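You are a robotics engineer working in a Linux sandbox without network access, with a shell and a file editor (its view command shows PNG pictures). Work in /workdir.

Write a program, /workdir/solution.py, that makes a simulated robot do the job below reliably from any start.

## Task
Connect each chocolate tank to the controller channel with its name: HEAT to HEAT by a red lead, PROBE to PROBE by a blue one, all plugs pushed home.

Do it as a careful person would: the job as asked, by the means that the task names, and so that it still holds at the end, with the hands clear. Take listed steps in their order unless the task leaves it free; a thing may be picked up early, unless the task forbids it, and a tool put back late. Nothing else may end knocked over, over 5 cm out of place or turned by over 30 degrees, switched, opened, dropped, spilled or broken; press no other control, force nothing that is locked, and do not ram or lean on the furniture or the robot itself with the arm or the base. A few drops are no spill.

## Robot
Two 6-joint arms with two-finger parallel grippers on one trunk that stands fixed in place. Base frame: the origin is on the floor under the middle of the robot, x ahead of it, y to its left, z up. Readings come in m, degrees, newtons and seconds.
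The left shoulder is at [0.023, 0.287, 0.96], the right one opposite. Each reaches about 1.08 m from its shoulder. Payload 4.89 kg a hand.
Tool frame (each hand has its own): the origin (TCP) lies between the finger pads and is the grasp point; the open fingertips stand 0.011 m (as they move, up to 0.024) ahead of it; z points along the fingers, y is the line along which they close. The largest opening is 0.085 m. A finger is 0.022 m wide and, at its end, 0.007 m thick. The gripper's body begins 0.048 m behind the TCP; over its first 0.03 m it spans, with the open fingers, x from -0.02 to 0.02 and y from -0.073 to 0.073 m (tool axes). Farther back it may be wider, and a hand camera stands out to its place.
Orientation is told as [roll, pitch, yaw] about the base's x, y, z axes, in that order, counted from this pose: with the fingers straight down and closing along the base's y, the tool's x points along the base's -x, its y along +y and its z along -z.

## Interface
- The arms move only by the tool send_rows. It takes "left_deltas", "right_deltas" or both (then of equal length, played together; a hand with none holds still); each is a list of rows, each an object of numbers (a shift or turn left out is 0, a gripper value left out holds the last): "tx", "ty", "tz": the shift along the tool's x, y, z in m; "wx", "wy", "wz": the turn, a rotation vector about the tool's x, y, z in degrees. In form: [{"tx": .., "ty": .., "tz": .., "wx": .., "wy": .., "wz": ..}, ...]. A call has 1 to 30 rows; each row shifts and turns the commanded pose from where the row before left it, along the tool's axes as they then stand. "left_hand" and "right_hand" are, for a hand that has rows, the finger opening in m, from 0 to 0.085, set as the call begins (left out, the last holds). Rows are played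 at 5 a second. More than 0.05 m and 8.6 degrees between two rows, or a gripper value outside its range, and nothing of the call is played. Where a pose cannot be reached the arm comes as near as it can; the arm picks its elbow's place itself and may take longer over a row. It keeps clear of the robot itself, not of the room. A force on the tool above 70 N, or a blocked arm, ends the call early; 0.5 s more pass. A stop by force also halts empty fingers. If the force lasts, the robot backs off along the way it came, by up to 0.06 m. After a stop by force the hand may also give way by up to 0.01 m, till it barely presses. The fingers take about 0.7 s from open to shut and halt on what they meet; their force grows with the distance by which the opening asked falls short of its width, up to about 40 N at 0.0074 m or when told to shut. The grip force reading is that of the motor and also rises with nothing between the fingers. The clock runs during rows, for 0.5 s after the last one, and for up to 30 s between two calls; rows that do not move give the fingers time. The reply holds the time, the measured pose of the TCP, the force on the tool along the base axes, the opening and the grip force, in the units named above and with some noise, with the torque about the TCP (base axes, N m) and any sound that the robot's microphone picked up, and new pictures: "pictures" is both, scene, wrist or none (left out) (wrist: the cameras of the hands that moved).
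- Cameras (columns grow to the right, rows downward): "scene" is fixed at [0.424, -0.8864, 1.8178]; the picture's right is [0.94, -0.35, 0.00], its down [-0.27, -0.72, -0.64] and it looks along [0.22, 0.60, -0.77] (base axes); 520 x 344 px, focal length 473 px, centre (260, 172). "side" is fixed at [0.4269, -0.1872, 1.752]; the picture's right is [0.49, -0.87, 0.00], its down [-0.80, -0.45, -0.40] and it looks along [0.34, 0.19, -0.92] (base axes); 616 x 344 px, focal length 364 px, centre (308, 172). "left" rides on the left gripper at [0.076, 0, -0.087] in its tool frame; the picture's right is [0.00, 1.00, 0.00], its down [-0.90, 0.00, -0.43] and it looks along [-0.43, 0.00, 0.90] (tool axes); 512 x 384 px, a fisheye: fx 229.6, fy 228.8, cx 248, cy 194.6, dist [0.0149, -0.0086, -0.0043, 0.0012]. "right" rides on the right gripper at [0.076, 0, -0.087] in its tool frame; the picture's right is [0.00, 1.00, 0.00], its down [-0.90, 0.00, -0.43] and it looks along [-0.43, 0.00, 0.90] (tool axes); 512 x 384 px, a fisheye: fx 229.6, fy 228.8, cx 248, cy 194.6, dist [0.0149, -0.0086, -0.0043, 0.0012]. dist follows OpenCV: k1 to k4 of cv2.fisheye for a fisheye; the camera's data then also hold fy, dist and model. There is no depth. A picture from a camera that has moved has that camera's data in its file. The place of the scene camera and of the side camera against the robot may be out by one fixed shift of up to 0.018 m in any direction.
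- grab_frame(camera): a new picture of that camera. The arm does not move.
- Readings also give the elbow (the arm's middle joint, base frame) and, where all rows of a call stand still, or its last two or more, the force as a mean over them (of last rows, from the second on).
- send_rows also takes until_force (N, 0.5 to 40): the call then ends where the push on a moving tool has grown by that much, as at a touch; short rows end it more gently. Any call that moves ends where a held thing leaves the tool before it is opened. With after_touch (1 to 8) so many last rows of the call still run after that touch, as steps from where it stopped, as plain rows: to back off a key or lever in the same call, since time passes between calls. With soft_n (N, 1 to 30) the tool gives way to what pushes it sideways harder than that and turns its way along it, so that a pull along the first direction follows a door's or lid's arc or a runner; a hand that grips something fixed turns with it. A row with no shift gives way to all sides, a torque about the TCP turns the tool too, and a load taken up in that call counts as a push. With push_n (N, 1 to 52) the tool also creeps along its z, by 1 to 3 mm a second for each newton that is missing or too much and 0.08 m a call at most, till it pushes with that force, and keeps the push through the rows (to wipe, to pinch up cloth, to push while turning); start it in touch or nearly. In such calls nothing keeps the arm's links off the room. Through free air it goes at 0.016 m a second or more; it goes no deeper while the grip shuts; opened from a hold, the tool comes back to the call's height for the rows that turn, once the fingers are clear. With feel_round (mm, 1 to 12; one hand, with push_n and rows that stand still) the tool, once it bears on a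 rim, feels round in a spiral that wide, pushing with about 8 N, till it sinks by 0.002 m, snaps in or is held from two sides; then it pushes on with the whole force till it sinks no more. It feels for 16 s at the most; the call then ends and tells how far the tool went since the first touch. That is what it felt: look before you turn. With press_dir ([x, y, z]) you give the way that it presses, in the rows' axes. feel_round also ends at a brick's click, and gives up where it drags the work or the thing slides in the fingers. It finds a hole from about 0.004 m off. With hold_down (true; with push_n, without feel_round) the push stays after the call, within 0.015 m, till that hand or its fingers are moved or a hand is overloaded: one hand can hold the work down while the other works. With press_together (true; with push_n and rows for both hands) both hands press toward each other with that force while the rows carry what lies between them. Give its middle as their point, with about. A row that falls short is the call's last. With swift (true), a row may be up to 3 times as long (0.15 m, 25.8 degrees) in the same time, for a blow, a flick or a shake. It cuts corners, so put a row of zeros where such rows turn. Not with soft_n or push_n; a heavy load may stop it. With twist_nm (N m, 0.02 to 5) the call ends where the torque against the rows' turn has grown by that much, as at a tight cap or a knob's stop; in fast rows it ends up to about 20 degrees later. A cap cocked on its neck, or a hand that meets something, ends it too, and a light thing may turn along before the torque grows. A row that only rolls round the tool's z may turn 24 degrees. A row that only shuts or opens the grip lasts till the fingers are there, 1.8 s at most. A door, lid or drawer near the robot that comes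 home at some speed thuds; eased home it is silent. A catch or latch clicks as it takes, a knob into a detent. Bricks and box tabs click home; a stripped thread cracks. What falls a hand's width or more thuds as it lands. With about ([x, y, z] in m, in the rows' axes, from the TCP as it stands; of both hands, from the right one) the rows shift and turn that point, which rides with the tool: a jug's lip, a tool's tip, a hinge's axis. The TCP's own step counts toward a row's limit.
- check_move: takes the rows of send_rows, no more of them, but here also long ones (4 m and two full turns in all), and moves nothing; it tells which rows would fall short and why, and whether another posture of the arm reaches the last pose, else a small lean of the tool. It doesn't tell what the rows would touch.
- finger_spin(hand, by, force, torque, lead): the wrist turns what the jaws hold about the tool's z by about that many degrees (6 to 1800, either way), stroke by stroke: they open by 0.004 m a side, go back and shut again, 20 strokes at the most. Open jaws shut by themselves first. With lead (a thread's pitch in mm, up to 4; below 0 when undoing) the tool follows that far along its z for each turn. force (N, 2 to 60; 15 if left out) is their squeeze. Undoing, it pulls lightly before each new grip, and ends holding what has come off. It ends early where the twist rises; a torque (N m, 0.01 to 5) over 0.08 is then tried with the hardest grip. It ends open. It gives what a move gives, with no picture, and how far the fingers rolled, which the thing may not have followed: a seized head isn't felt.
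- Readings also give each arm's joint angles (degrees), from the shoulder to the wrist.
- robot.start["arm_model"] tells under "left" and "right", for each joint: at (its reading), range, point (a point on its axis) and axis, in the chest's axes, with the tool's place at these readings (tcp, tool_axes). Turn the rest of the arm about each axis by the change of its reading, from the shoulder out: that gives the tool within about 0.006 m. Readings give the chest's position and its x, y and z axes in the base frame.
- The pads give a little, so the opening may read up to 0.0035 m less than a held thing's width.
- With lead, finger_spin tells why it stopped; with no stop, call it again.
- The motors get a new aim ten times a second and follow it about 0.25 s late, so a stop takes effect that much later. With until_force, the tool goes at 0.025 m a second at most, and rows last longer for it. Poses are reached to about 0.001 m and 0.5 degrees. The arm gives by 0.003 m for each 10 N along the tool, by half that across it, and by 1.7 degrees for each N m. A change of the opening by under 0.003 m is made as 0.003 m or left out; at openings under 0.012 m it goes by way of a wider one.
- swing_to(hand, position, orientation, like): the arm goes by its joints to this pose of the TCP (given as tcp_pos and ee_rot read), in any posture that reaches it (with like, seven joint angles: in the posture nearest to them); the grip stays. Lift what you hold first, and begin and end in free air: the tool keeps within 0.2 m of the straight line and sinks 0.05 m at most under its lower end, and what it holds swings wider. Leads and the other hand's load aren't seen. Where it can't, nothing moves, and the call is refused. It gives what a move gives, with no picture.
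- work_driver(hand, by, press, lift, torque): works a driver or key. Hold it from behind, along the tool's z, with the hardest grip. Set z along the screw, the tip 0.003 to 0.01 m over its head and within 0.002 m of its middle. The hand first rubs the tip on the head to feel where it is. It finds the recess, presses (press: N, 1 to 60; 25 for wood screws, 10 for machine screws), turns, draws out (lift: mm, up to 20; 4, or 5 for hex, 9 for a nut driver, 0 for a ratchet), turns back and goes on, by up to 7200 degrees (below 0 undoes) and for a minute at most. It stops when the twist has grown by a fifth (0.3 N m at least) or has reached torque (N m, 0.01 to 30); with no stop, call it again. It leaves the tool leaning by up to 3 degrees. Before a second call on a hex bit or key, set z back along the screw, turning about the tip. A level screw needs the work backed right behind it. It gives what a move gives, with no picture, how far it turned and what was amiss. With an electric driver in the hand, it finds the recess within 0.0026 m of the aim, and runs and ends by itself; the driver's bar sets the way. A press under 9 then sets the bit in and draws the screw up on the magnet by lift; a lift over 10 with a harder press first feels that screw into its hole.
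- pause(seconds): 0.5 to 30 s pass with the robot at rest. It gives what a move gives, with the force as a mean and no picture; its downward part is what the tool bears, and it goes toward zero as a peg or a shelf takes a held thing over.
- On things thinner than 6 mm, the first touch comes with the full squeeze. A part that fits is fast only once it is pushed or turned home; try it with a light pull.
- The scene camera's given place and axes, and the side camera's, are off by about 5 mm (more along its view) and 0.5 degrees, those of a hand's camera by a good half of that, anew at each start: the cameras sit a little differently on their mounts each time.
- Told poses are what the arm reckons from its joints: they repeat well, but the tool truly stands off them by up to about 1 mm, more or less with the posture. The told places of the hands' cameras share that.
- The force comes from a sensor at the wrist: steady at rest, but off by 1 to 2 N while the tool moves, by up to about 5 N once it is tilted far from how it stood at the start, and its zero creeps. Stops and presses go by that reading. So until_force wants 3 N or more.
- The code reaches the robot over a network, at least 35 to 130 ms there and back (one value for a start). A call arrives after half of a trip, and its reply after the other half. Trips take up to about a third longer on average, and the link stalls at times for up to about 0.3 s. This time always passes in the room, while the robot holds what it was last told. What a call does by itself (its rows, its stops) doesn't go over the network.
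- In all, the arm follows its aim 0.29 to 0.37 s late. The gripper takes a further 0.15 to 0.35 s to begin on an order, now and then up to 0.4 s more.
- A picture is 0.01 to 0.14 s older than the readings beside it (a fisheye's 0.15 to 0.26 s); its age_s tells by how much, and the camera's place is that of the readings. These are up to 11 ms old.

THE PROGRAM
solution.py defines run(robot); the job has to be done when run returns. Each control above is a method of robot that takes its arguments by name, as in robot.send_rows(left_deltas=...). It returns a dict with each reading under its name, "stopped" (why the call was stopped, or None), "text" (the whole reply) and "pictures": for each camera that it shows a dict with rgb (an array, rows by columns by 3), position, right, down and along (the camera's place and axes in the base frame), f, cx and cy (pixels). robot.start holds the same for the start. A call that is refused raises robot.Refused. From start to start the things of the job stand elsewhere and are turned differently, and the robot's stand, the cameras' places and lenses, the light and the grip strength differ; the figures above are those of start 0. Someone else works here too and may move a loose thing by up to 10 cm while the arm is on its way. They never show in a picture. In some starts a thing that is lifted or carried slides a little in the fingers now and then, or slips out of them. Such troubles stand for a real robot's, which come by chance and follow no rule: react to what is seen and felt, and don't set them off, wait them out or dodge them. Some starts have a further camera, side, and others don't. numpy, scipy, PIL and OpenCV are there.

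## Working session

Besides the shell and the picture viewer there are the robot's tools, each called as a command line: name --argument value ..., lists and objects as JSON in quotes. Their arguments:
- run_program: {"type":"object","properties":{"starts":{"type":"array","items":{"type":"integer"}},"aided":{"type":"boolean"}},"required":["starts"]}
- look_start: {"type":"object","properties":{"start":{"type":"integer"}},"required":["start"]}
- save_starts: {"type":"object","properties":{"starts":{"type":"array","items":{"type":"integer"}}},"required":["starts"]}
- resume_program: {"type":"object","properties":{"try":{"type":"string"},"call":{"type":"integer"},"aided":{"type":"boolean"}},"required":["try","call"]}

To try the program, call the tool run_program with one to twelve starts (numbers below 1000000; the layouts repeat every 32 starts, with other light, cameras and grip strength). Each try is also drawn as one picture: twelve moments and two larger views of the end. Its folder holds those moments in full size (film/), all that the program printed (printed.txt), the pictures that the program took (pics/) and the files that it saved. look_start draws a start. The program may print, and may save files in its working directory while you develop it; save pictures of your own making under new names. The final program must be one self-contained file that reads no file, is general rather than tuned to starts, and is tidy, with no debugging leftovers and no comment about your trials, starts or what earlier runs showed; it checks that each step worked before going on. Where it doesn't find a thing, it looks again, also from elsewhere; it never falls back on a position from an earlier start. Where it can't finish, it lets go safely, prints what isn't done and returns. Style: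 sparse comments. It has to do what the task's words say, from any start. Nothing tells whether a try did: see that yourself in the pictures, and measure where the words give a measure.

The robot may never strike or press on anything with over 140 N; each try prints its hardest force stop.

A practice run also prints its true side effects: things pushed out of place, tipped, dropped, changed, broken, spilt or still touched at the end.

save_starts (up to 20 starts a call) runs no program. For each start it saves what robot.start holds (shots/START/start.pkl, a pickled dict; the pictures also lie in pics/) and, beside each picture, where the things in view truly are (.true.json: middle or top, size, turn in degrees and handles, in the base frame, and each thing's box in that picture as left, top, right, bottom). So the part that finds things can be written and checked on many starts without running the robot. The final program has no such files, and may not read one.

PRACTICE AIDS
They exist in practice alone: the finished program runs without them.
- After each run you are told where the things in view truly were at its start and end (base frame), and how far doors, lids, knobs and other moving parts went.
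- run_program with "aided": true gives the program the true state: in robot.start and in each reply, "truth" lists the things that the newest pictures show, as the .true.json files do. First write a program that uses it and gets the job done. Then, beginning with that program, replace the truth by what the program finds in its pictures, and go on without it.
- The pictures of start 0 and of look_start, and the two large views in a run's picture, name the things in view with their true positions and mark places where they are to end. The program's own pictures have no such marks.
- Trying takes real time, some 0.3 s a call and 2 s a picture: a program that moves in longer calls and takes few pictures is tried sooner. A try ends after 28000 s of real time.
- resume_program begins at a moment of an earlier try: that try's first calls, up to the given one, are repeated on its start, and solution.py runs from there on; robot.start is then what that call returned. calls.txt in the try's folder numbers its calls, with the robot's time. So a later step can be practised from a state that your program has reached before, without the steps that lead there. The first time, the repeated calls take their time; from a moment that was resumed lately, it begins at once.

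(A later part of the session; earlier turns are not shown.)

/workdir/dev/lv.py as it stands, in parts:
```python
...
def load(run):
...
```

View /workdir/runs/031_start7015/film.png

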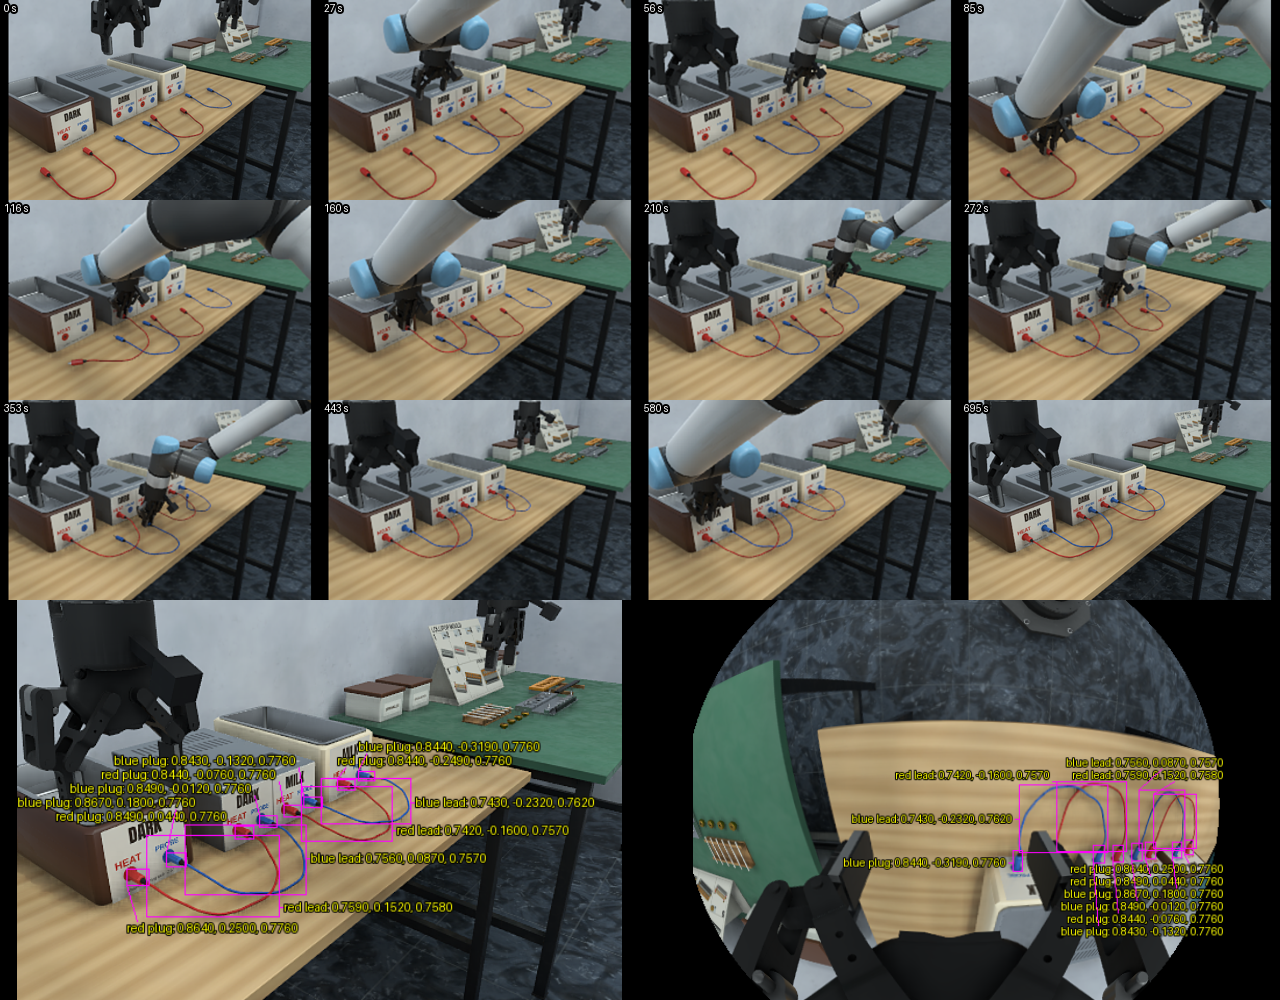

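```bash
cd /workdir && cat > tmp/seq.py <<'EOF'
import sys, json, glob, os
import numpy as np
for s in sys.argv[1:]:
    print("==", s)
    out = []
    for f in sorted(glob.glob(f"{s}/pics/*_left.json") + glob.glob(f"{s}/pics/*_right.json")):
        d = json.load(open(f))
        n = os.path.basename(f)[:-5]
        if int(n[:3]) < 50: continue
        p = d.get("position")
        out.append((n, p))
    line = []
    for n, p in out:
        if p[2] > 1.05:
            if line: print("  ", "  ".join(line)); line = []
            continue
        line.append(f"{n}({p[0]:.2f},{p[1]:.2f},{p[2]:.3f})")
    if line: print("  ", "  ".join(line))
EOF
python3 tmp/seq.py runs/031_start7015 runs/031_start7016 runs/031_start7019 runs/031_start7021 runs/031_start7024
```

```text
== runs/031_start7015
   059_left(0.70,0.24,0.892)  066_left(0.70,0.24,0.831)  069_left(0.70,0.24,0.890)  075_left(0.72,0.00,0.888)
   091_left(0.72,0.20,0.891)  098_left(0.72,0.20,0.832)  100_left(0.72,0.20,0.890)  104_left(0.74,0.20,0.890)
   120_right(0.67,-0.41,0.889)  127_right(0.67,-0.41,0.830)  129_right(0.67,-0.41,0.889)  133_right(0.71,-0.27,0.890)
   148_right(0.69,-0.02,0.889)  154_right(0.69,-0.02,0.830)  157_right(0.69,-0.02,0.889)  159_right(0.71,-0.12,0.889)
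   174_right(0.63,-0.17,0.889)  180_right(0.63,-0.17,0.831)  182_right(0.63,-0.17,0.889)  186_right(0.71,-0.29,0.889)
   200_right(0.68,-0.01,0.889)  207_right(0.68,-0.01,0.831)  209_right(0.68,-0.01,0.891)  211_right(0.72,0.04,0.890)
   226_left(0.68,0.12,0.891)  232_left(0.68,0.12,0.832)  234_left(0.68,0.12,0.892)  238_left(0.74,0.23,0.891)
   252_right(0.73,-0.24,0.890)  260_right(0.73,-0.24,0.830)
   271_right(0.68,-0.26,0.889)
   290_right(0.68,-0.28,0.889)  296_right(0.68,-0.28,0.830)  298_right(0.68,-0.28,0.889)  301_right(0.71,-0.08,0.890)  312_left(0.73,0.21,0.917)  329_left(0.73,0.23,0.915)  333_left(0.71,0.02,0.916)  350_left(0.72,0.04,0.915)  356_right(0.71,-0.10,0.914)  366_right(0.71,-0.08,0.913)  370_right(0.71,-0.28,0.914)  387_right(0.71,-0.27,0.913)
== runs/031_start7016
   059_right(0.69,-0.03,0.891)  067_right(0.69,-0.03,0.832)  069_right(0.69,-0.03,0.890)  072_right(0.73,-0.08,0.891)
   088_right(0.70,-0.17,0.890)  095_right(0.70,-0.16,0.831)  097_right(0.70,-0.16,0.890)  101_right(0.74,-0.28,0.890)
   117_left(0.71,0.07,0.891)  124_left(0.71,0.07,0.832)  126_left(0.71,0.07,0.890)  129_left(0.72,0.08,0.892)
   144_right(0.72,-0.24,0.890)  150_right(0.72,-0.24,0.832)  153_right(0.72,-0.24,0.892)  158_right(0.73,-0.04,0.890)
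   173_right(0.71,-0.24,0.890)  179_right(0.71,-0.24,0.832)  182_right(0.71,-0.24,0.892)  184_right(0.74,-0.25,0.890)
   199_left(0.61,0.31,0.891)  205_left(0.62,0.30,0.833)  207_left(0.61,0.30,0.891)  211_left(0.73,0.24,0.890)
   225_left(0.63,0.17,0.892)
   243_left(0.61,0.25,0.891)
   262_left(0.71,0.22,0.892)  268_left(0.71,0.22,0.832)  271_left(0.71,0.22,0.890)  273_left(0.73,0.26,0.891)
   287_left(0.67,0.23,0.892)  293_left(0.67,0.23,0.832)  295_left(0.67,0.23,0.891)  298_left(0.72,0.04,0.890)  309_left(0.73,0.25,0.915)  319_left(0.73,0.27,0.915)  323_left(0.72,0.06,0.917)  332_left(0.72,0.08,0.916)  339_right(0.72,-0.06,0.916)  356_right(0.72,-0.04,0.915)  360_right(0.73,-0.27,0.916)  378_right(0.73,-0.25,0.916)
== runs/031_start7019
   059_left(0.70,0.20,0.891)  067_left(0.70,0.20,0.831)  069_left(0.70,0.20,0.890)  075_left(0.73,-0.00,0.889)
   091_left(0.72,0.19,0.891)  098_left(0.72,0.19,0.831)  100_left(0.72,0.19,0.890)  104_left(0.72,0.18,0.889)
   120_right(0.66,-0.38,0.890)  127_right(0.66,-0.38,0.831)  129_right(0.66,-0.38,0.889)  133_right(0.72,-0.29,0.891)
   148_left(0.66,0.03,0.890)  154_left(0.66,0.03,0.833)  157_left(0.66,0.03,0.892)  160_left(0.72,0.21,0.891)
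   175_right(0.69,-0.21,0.890)  182_right(0.69,-0.21,0.831)  184_right(0.69,-0.21,0.890)  188_right(0.73,-0.09,0.890)
   203_right(0.66,-0.17,0.890)  209_right(0.66,-0.17,0.831)  211_right(0.66,-0.17,0.889)  215_right(0.72,-0.31,0.890)
   229_right(0.69,-0.11,0.890)  235_right(0.69,-0.10,0.831)  237_right(0.69,-0.10,0.889)  240_right(0.72,-0.12,0.889)
   254_right(0.69,-0.01,0.891)  262_right(0.69,-0.01,0.833)  265_right(0.69,-0.01,0.890)
   279_right(0.68,0.04,0.890)  287_right(0.68,0.04,0.831)  289_right(0.68,0.04,0.891)  292_right(0.73,0.03,0.890)  302_left(0.72,0.19,0.916)  319_left(0.72,0.21,0.915)  323_left(0.73,0.01,0.917)  333_left(0.73,0.03,0.914)  339_right(0.72,-0.10,0.914)  356_right(0.72,-0.09,0.913)  360_right(0.71,-0.30,0.915)  377_right(0.71,-0.28,0.913)
== runs/031_start7021
   057_left(0.67,0.29,0.891)  064_left(0.67,0.29,0.832)  067_left(0.67,0.29,0.890)  071_left(0.73,0.09,0.892)
   088_left(0.72,0.29,0.891)  095_left(0.72,0.29,0.832)  098_left(0.72,0.28,0.890)  101_left(0.72,0.26,0.890)
   117_right(0.63,-0.31,0.890)  124_right(0.63,-0.31,0.832)  126_right(0.63,-0.31,0.892)  130_right(0.72,-0.20,0.890)
   145_left(0.70,0.05,0.891)  151_left(0.70,0.05,0.832)  154_left(0.70,0.05,0.890)  157_left(0.73,-0.03,0.890)
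   172_left(0.67,0.04,0.891)  178_left(0.67,0.04,0.832)  181_left(0.67,0.04,0.890)  184_left(0.72,0.28,0.890)
   199_right(0.65,-0.16,0.890)  205_right(0.65,-0.16,0.831)  207_right(0.65,-0.16,0.890)  211_right(0.73,0.00,0.890)
   225_right(0.72,-0.13,0.890)  232_right(0.72,-0.13,0.832)  234_right(0.72,-0.13,0.890)  237_right(0.72,-0.23,0.889)
   252_left(0.74,0.08,0.891)
   266_left(0.70,0.11,0.891)
   284_left(0.66,0.12,0.891)  291_left(0.66,0.12,0.832)  293_left(0.66,0.12,0.891)  295_left(0.72,0.12,0.892)  306_left(0.71,0.27,0.914)  323_left(0.71,0.28,0.915)  327_left(0.72,0.11,0.917)  336_left(0.72,0.12,0.915)  343_right(0.72,-0.02,0.916)  359_right(0.72,-0.00,0.915)  364_right(0.72,-0.22,0.914)  380_right(0.72,-0.20,0.913)
== runs/031_start7024
   059_left(0.67,0.16,0.892)  067_left(0.67,0.16,0.831)  069_left(0.67,0.16,0.890)  072_left(0.73,0.10,0.890)
   088_left(0.69,0.26,0.891)  095_left(0.69,0.26,0.832)  097_left(0.69,0.26,0.891)  100_left(0.73,0.31,0.891)
   116_right(0.70,-0.37,0.889)  123_right(0.70,-0.37,0.831)  125_right(0.70,-0.37,0.890)  129_right(0.72,-0.20,0.890)
   144_left(0.64,-0.01,0.892)  151_left(0.64,-0.01,0.832)  153_left(0.64,-0.01,0.892)  157_left(0.73,0.14,0.892)
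   172_left(0.76,0.20,0.892)  180_left(0.76,0.19,0.837)  183_left(0.76,0.19,0.896)  187_left(0.73,0.33,0.895)
   202_left(0.70,0.07,0.891)  208_left(0.70,0.06,0.832)  210_left(0.70,0.06,0.890)  213_left(0.72,-0.02,0.891)
   227_right(0.65,-0.08,0.890)  233_right(0.65,-0.08,0.830)  235_right(0.65,-0.08,0.890)  239_right(0.72,-0.22,0.888)
   253_right(0.74,-0.15,0.890)  261_right(0.74,-0.15,0.831)
   274_right(0.69,-0.15,0.890)
   293_right(0.74,-0.18,0.890)
   307_right(0.73,-0.22,0.890)
   321_right(0.73,-0.15,0.889)
   339_right(0.70,-0.18,0.889)  345_right(0.70,-0.18,0.831)  347_right(0.70,-0.18,0.889)  351_right(0.72,0.02,0.891)  362_left(0.73,0.32,0.917)  379_left(0.73,0.34,0.915)  383_left(0.72,0.12,0.918)  400_left(0.72,0.14,0.915)  406_right(0.72,0.00,0.913)  415_right(0.71,0.02,0.913)  419_right(0.71,-0.21,0.915)  436_right(0.71,-0.20,0.913)
```

```bash
cd /workdir && cat > tmp/sheet.py <<'EOF'
import sys
from PIL import Image, ImageDraw
out, cols = sys.argv[1], int(sys.argv[2])
items = sys.argv[3:]
W, H = 320, 260
sheet = Image.new("RGB", (W*cols, H*((len(items)+cols-1)//cols)))
for k, it in enumerate(items):
    if it == "-": continue
    s, n = it.split(":")
    im = Image.open(f"runs/{s}/pics/{n}.png").convert("RGB").crop((128, 70, 368, 265)).resize((W, H), Image.LANCZOS)
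    ImageDraw.Draw(im).text((4, 4), it[4:], fill=(255, 255, 0))
    sheet.paste(im, (W*(k % cols), H*(k//cols)))
sheet.save(out)
EOF
P=031_start
python3 tmp/sheet.py tmp/retry31.png 4 ${P}7015:252_right ${P}7015:260_right ${P}7015:271_right ${P}7015:290_right ${P}7016:225_left ${P}7016:243_left ${P}7016:262_left ${P}7016:287_left ${P}7019:254_right ${P}7019:262_right ${P}7019:265_right ${P}7019:279_right ${P}7021:252_left ${P}7021:266_left ${P}7021:284_left -
python3 tmp/sheet.py tmp/retry31b.png 4 ${P}7024:253_right ${P}7024:261_right ${P}7024:274_right ${P}7024:293_right ${P}7024:307_right ${P}7024:321_right ${P}7024:339_right ${P}7024:347_right
```

```text
(no output)
```

View /workdir/tmp/retry31.png

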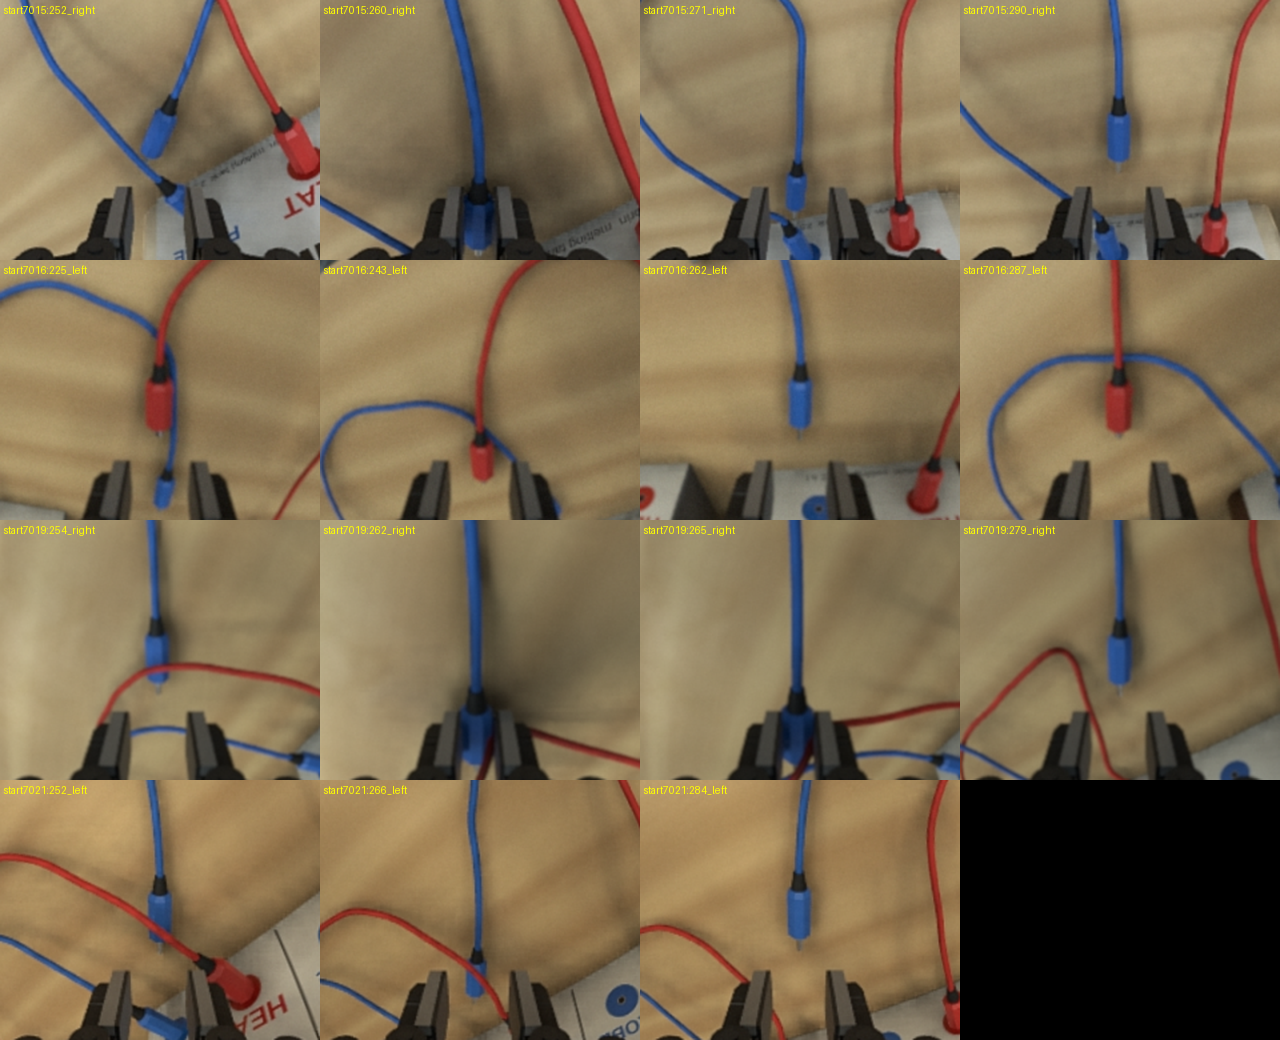

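View /workdir/tmp/retry31b.png

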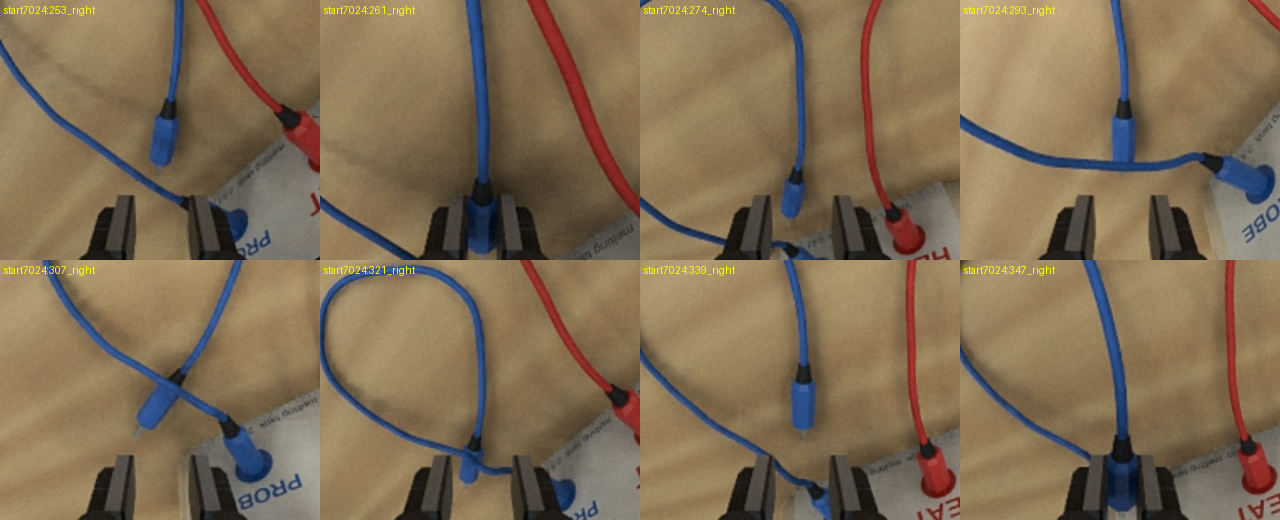

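run_program --starts '[7025,7026,7027,7028,7029,7030,7031,7032,7033,7034]'

```text
start 7025: the program ran to its end; ended at 532 s after 252 calls; force stops 0; side effects: none; picture: runs/032_start7025/film.png
truly, at the start (base frame, m): red lead middle [0.622, 0.274, 0.743]; red plug middle [0.725, 0.344, 0.747], turned -87.0 degrees; red plug middle [0.732, 0.215, 0.747], turned -87.0 degrees; blue lead middle [0.691, 0.142, 0.743]; blue plug middle [0.804, 0.215, 0.746], turned -94.0 degrees; blue plug middle [0.795, 0.086, 0.746], turned -94.0 degrees; red lead middle [0.654, -0.062, 0.743]; red plug middle [0.778, -0.043, 0.747], turned -112.0 degrees; red plug middle [0.729, -0.163, 0.747], turned -112.0 degrees; blue lead middle [0.696, -0.288, 0.743]; blue plug middle [0.803, -0.22, 0.746], turned -88.0 degrees; blue plug middle [0.808, -0.35, 0.746], turned -88.0 degrees; milk chocolate tank middle [1.046, -0.242, 0.803], turned -89.0 degrees
truly, at the end (base frame, m): red lead middle [0.744, 0.183, 0.757]; red plug middle [0.848, 0.288, 0.776], turned -82.0 degrees; red plug middle [0.837, 0.087, 0.776], turned -87.0 degrees; blue lead middle [0.751, 0.109, 0.758]; blue plug middle [0.86, 0.219, 0.776], turned -82.0 degrees; blue plug middle [0.842, 0.031, 0.776], turned -87.0 degrees; red lead middle [0.747, -0.125, 0.757]; red plug middle [0.843, -0.033, 0.776], turned -87.0 degrees; red plug middle [0.854, -0.21, 0.776], turned -89.0 degrees; blue lead middle [0.751, -0.189, 0.759]; blue plug middle [0.849, -0.089, 0.776], turned -87.0 degrees; blue plug middle [0.858, -0.28, 0.776], turned -89.0 degrees

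start 7026: the program ran to its end; ended at 790 s after 389 calls; force stops 0; side effects: none; picture: runs/032_start7026/film.png
truly, at the start (base frame, m): red lead middle [0.66, 0.253, 0.743]; red plug middle [0.777, 0.298, 0.747], turned -100.0 degrees; red plug middle [0.755, 0.17, 0.747], turned -100.0 degrees; blue lead middle [0.659, -0.097, 0.744]; blue plug middle [0.756, -0.013, 0.746], turned -80.0 degrees; blue plug middle [0.779, -0.141, 0.746], turned -80.0 degrees; red lead middle [0.667, -0.165, 0.743]; red plug middle [0.761, -0.082, 0.747], turned -80.0 degrees; red plug middle [0.784, -0.21, 0.747], turned -80.0 degrees; blue lead middle [0.698, -0.391, 0.743]; blue plug middle [0.814, -0.338, 0.746], turned -96.0 degrees; blue plug middle [0.8, -0.467, 0.746], turned -96.0 degrees
truly, at the end (base frame, m): red lead middle [0.753, 0.128, 0.757]; red plug middle [0.85, 0.231, 0.776], turned -85.0 degrees; red plug middle [0.853, 0.033, 0.776], turned -88.0 degrees; blue lead middle [0.755, 0.065, 0.759]; blue plug middle [0.859, 0.162, 0.776], turned -85.0 degrees; blue plug middle [0.857, -0.023, 0.776], turned -88.0 degrees; red lead middle [0.756, -0.176, 0.757]; red plug middle [0.857, -0.087, 0.776], turned -89.0 degrees; red plug middle [0.857, -0.27, 0.776], turned -95.0 degrees; blue lead middle [0.762, -0.253, 0.756]; blue plug middle [0.86, -0.143, 0.776], turned -88.0 degrees; blue plug middle [0.854, -0.34, 0.776], turned -95.0 degrees

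start 7027: the program ran to its end; ended at 529 s after 252 calls; force stops 0; side effects: none; picture: runs/032_start7027/film.png
truly, at the start (base frame, m): red lead middle [0.686, 0.334, 0.743]; red plug middle [0.811, 0.323, 0.747], turned -127.0 degrees; red plug middle [0.734, 0.218, 0.747], turned -127.0 degrees; blue lead middle [0.655, 0.072, 0.743]; blue plug middle [0.773, 0.119, 0.746], turned -99.0 degrees; blue plug middle [0.753, -0.009, 0.746], turned -99.0 degrees; red lead middle [0.657, -0.161, 0.743]; red plug middle [0.735, -0.063, 0.747], turned -70.0 degrees; red plug middle [0.78, -0.185, 0.747], turned -70.0 degrees; blue lead middle [0.701, -0.367, 0.743]; blue plug middle [0.809, -0.3, 0.746], turned -89.0 degrees; blue plug middle [0.812, -0.43, 0.746], turned -89.0 degrees
truly, at the end (base frame, m): red lead middle [0.754, 0.136, 0.761]; red plug middle [0.84, 0.246, 0.776], turned -88.0 degrees; red plug middle [0.864, 0.038, 0.776], turned -90.0 degrees; blue lead middle [0.755, 0.074, 0.758]; blue plug middle [0.845, 0.176, 0.776], turned -88.0 degrees; blue plug middle [0.866, -0.018, 0.776], turned -90.0 degrees; red lead middle [0.766, -0.178, 0.757]; red plug middle [0.864, -0.082, 0.776], turned -90.0 degrees; red plug middle [0.864, -0.28, 0.776], turned -90.0 degrees; blue lead middle [0.767, -0.246, 0.759]; blue plug middle [0.867, -0.138, 0.776], turned -90.0 degrees; blue plug middle [0.867, -0.35, 0.776], turned -90.0 degrees

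start 7028: the program ran to its end; ended at 708 s after 344 calls; force stops 0; side effects: none; picture: runs/032_start7028/film.png
truly, at the start (base frame, m): red lead middle [0.772, 0.365, 0.743]; red plug middle [0.897, 0.356, 0.747], turned -125.0 degrees; red plug middle [0.821, 0.25, 0.747], turned -125.0 degrees; blue lead middle [0.669, -0.084, 0.743]; blue plug middle [0.749, 0.002, 0.746], turned -81.0 degrees; blue plug middle [0.8, -0.121, 0.746], turned -76.0 degrees; red lead middle [0.681, -0.088, 0.744]; red plug middle [0.809, -0.066, 0.747], turned -111.0 degrees; red plug middle [0.752, -0.187, 0.747], turned -110.0 degrees; blue lead middle [0.731, -0.45, 0.743]; blue plug middle [0.811, -0.352, 0.746], turned -70.0 degrees; blue plug middle [0.856, -0.474, 0.746], turned -70.0 degrees
truly, at the end (base frame, m): red lead middle [0.754, 0.151, 0.757]; red plug middle [0.864, 0.25, 0.776], turned -90.0 degrees; red plug middle [0.837, 0.044, 0.776], turned -88.0 degrees; blue lead middle [0.753, 0.084, 0.757]; blue plug middle [0.867, 0.18, 0.776], turned -90.0 degrees; blue plug middle [0.842, -0.012, 0.776], turned -87.0 degrees; red lead middle [0.745, -0.159, 0.758]; red plug middle [0.842, -0.076, 0.777], turned -87.0 degrees; red plug middle [0.854, -0.238, 0.776], turned -94.0 degrees; blue lead middle [0.745, -0.221, 0.759]; blue plug middle [0.847, -0.132, 0.776], turned -87.0 degrees; blue plug middle [0.852, -0.308, 0.776], turned -94.0 degrees

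start 7029: the program ran to its end; ended at 521 s after 251 calls; force stops 0; side effects: none; picture: runs/032_start7029/film.png
truly, at the start (base frame, m): red lead middle [0.627, 0.155, 0.744]; red plug middle [0.749, 0.183, 0.747], turned -108.0 degrees; red plug middle [0.709, 0.06, 0.747], turned -108.0 degrees; blue lead middle [0.668, 0.071, 0.743]; blue plug middle [0.789, 0.109, 0.746], turned -103.0 degrees; blue plug middle [0.76, -0.018, 0.746], turned -103.0 degrees; red lead middle [0.642, -0.109, 0.743]; red plug middle [0.755, -0.055, 0.747], turned -96.0 degrees; red plug middle [0.742, -0.185, 0.747], turned -96.0 degrees; blue lead middle [0.675, -0.364, 0.743]; blue plug middle [0.758, -0.267, 0.746], turned -71.0 degrees; blue plug middle [0.799, -0.391, 0.746], turned -71.0 degrees
truly, at the end (base frame, m): red lead middle [0.75, 0.132, 0.759]; red plug middle [0.856, 0.223, 0.776], turned -87.0 degrees; red plug middle [0.844, 0.034, 0.776], turned -93.0 degrees; blue lead middle [0.749, 0.069, 0.758]; blue plug middle [0.862, 0.154, 0.776], turned -87.0 degrees; blue plug middle [0.843, -0.022, 0.776], turned -93.0 degrees; red lead middle [0.752, -0.184, 0.757]; red plug middle [0.839, -0.086, 0.776], turned -93.0 degrees; red plug middle [0.861, -0.281, 0.776], turned -90.0 degrees; blue lead middle [0.752, -0.249, 0.759]; blue plug middle [0.838, -0.142, 0.776], turned -92.0 degrees; blue plug middle [0.863, -0.351, 0.776], turned -90.0 degrees

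start 7030: the program ran to its end; ended at 528 s after 253 calls; force stops 0; side effects: none; picture: runs/032_start7030/film.png
truly, at the start (base frame, m): red lead middle [0.681, 0.234, 0.743]; red plug middle [0.783, 0.307, 0.747], turned -86.0 degrees; red plug middle [0.792, 0.177, 0.747], turned -86.0 degrees; blue lead middle [0.636, -0.063, 0.743]; blue plug middle [0.734, 0.018, 0.746], turned -81.0 degrees; blue plug middle [0.754, -0.111, 0.746], turned -81.0 degrees; red lead middle [0.687, -0.113, 0.744]; red plug middle [0.796, -0.051, 0.747], turned -92.0 degrees; red plug middle [0.792, -0.181, 0.747], turned -92.0 degrees; blue lead middle [0.644, -0.296, 0.743]; blue plug middle [0.768, -0.265, 0.746], turned -107.0 degrees; blue plug middle [0.73, -0.39, 0.746], turned -107.0 degrees
truly, at the end (base frame, m): red lead middle [0.756, 0.125, 0.757]; red plug middle [0.846, 0.229, 0.776], turned -83.0 degrees; red plug middle [0.864, 0.032, 0.776], turned -92.0 degrees; blue lead middle [0.771, 0.034, 0.761]; blue plug middle [0.856, 0.16, 0.776], turned -83.0 degrees; blue plug middle [0.865, -0.024, 0.776], turned -91.0 degrees; red lead middle [0.772, -0.152, 0.763]; red plug middle [0.861, -0.087, 0.776], turned -92.0 degrees; red plug middle [0.864, -0.272, 0.776], turned -90.0 degrees; blue lead middle [0.763, -0.243, 0.757]; blue plug middle [0.861, -0.144, 0.776], turned -92.0 degrees; blue plug middle [0.866, -0.342, 0.776], turned -90.0 degrees

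start 7031: the program ran to its end; ended at 528 s after 253 calls; force stops 0; side effects: none; picture: runs/032_start7031/film.png
truly, at the start (base frame, m): red lead middle [0.699, 0.438, 0.743]; red plug middle [0.821, 0.469, 0.747], turned -107.0 degrees; red plug middle [0.783, 0.345, 0.747], turned -107.0 degrees; blue lead middle [0.675, 0.127, 0.744]; blue plug middle [0.773, 0.209, 0.746], turned -81.0 degrees; blue plug middle [0.793, 0.08, 0.746], turned -81.0 degrees; red lead middle [0.683, 0.104, 0.743]; red plug middle [0.806, 0.135, 0.747], turned -107.0 degrees; red plug middle [0.766, 0.011, 0.747], turned -108.0 degrees; blue lead middle [0.638, -0.255, 0.743]; blue plug middle [0.723, -0.16, 0.746], turned -72.0 degrees; blue plug middle [0.763, -0.284, 0.746], turned -72.0 degrees
truly, at the end (base frame, m): red lead middle [0.753, 0.245, 0.769]; red plug middle [0.851, 0.342, 0.776], turned -93.0 degrees; red plug middle [0.853, 0.138, 0.776], turned -94.0 degrees; blue lead middle [0.764, 0.147, 0.763]; blue plug middle [0.849, 0.272, 0.776], turned -93.0 degrees; blue plug middle [0.851, 0.082, 0.776], turned -93.0 degrees; red lead middle [0.77, -0.054, 0.76]; red plug middle [0.844, 0.019, 0.776], turned -95.0 degrees; red plug middle [0.864, -0.18, 0.776], turned -90.0 degrees; blue lead middle [0.757, -0.145, 0.757]; blue plug middle [0.842, -0.037, 0.776], turned -94.0 degrees; blue plug middle [0.866, -0.25, 0.776], turned -90.0 degrees

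start 7032: the program ran to its end; ended at 527 s after 252 calls; force stops 0; side effects: none; picture: runs/032_start7032/film.png
truly, at the start (base frame, m): red lead middle [0.683, 0.316, 0.743]; red plug middle [0.806, 0.342, 0.747], turned -109.0 degrees; red plug middle [0.763, 0.219, 0.747], turned -109.0 degrees; blue lead middle [0.687, -0.007, 0.743]; blue plug middle [0.789, 0.068, 0.746], turned -84.0 degrees; blue plug middle [0.803, -0.061, 0.746], turned -84.0 degrees; red lead middle [0.663, -0.03, 0.744]; red plug middle [0.777, 0.015, 0.747], turned -100.0 degrees; red plug middle [0.761, -0.108, 0.747], turned -102.0 degrees; blue lead middle [0.6, -0.244, 0.742]; blue plug middle [0.716, -0.19, 0.746], turned -96.0 degrees; blue plug middle [0.703, -0.32, 0.746], turned -95.0 degrees
truly, at the end (base frame, m): red lead middle [0.743, 0.134, 0.759]; red plug middle [0.841, 0.239, 0.776], turned -87.0 degrees; red plug middle [0.843, 0.032, 0.776], turned -89.0 degrees; blue lead middle [0.745, 0.071, 0.758]; blue plug middle [0.847, 0.17, 0.776], turned -87.0 degrees; blue plug middle [0.846, -0.024, 0.776], turned -89.0 degrees; red lead middle [0.754, -0.193, 0.758]; red plug middle [0.845, -0.088, 0.776], turned -89.0 degrees; red plug middle [0.858, -0.291, 0.776], turned -88.0 degrees; blue lead middle [0.758, -0.257, 0.757]; blue plug middle [0.848, -0.144, 0.776], turned -89.0 degrees; blue plug middle [0.863, -0.361, 0.776], turned -88.0 degrees

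start 7033: the program ran to its end; ended at 542 s after 253 calls; force stops 0; side effects: none; picture: runs/032_start7033/film.png
truly, at the start (base frame, m): red lead middle [0.668, 0.149, 0.743]; red plug middle [0.76, 0.235, 0.747], turned -78.0 degrees; red plug middle [0.787, 0.108, 0.747], turned -78.0 degrees; blue lead middle [0.662, -0.102, 0.744]; blue plug middle [0.762, -0.025, 0.746], turned -81.0 degrees; blue plug middle [0.78, -0.154, 0.746], turned -85.0 degrees; red lead middle [0.666, -0.164, 0.743]; red plug middle [0.773, -0.104, 0.747], turned -90.0 degrees; red plug middle [0.773, -0.233, 0.747], turned -94.0 degrees; blue lead middle [0.647, -0.461, 0.743]; blue plug middle [0.701, -0.346, 0.746], turned -55.0 degrees; blue plug middle [0.775, -0.453, 0.746], turned -55.0 degrees
truly, at the end (base frame, m): red lead middle [0.766, 0.1, 0.757]; red plug middle [0.864, 0.2, 0.776], turned -90.0 degrees; red plug middle [0.863, -0.008, 0.776], turned -96.0 degrees; blue lead middle [0.761, 0.037, 0.758]; blue plug middle [0.866, 0.13, 0.776], turned -90.0 degrees; blue plug middle [0.86, -0.064, 0.776], turned -95.0 degrees; red lead middle [0.747, -0.221, 0.757]; red plug middle [0.851, -0.128, 0.776], turned -95.0 degrees; red plug middle [0.837, -0.329, 0.776], turned -91.0 degrees; blue lead middle [0.745, -0.287, 0.759]; blue plug middle [0.849, -0.184, 0.776], turned -95.0 degrees; blue plug middle [0.838, -0.399, 0.776], turned -91.0 degrees

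start 7034: the program ran to its end; ended at 514 s after 252 calls; force stops 0; side effects: none; picture: runs/032_start7034/film.png
truly, at the start (base frame, m): red lead middle [0.657, 0.109, 0.742]; red plug middle [0.753, 0.189, 0.747], turned -82.0 degrees; red plug middle [0.772, 0.06, 0.747], turned -81.0 degrees; blue lead middle [0.723, -0.005, 0.743]; blue plug middle [0.848, 0.04, 0.746], turned -105.0 degrees; blue plug middle [0.814, -0.085, 0.746], turned -105.0 degrees; red lead middle [0.73, -0.26, 0.743]; red plug middle [0.836, -0.194, 0.747], turned -89.0 degrees; red plug middle [0.838, -0.324, 0.747], turned -89.0 degrees; blue lead middle [0.723, -0.405, 0.743]; blue plug middle [0.845, -0.367, 0.746], turned -104.0 degrees; blue plug middle [0.815, -0.494, 0.746], turned -104.0 degrees
truly, at the end (base frame, m): red lead middle [0.795, 0.035, 0.759]; red plug middle [0.891, 0.136, 0.776], turned -85.0 degrees; red plug middle [0.899, -0.056, 0.776], turned -91.0 degrees; blue lead middle [0.797, -0.035, 0.758]; blue plug middle [0.9, 0.067, 0.776], turned -85.0 degrees; blue plug middle [0.9, -0.113, 0.776], turned -91.0 degrees; red lead middle [0.791, -0.263, 0.757]; red plug middle [0.898, -0.177, 0.776], turned -90.0 degrees; red plug middle [0.886, -0.354, 0.776], turned -87.0 degrees; blue lead middle [0.793, -0.328, 0.76]; blue plug middle [0.9, -0.233, 0.776], turned -90.0 degrees; blue plug middle [0.891, -0.424, 0.776], turned -88.0 degrees
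```

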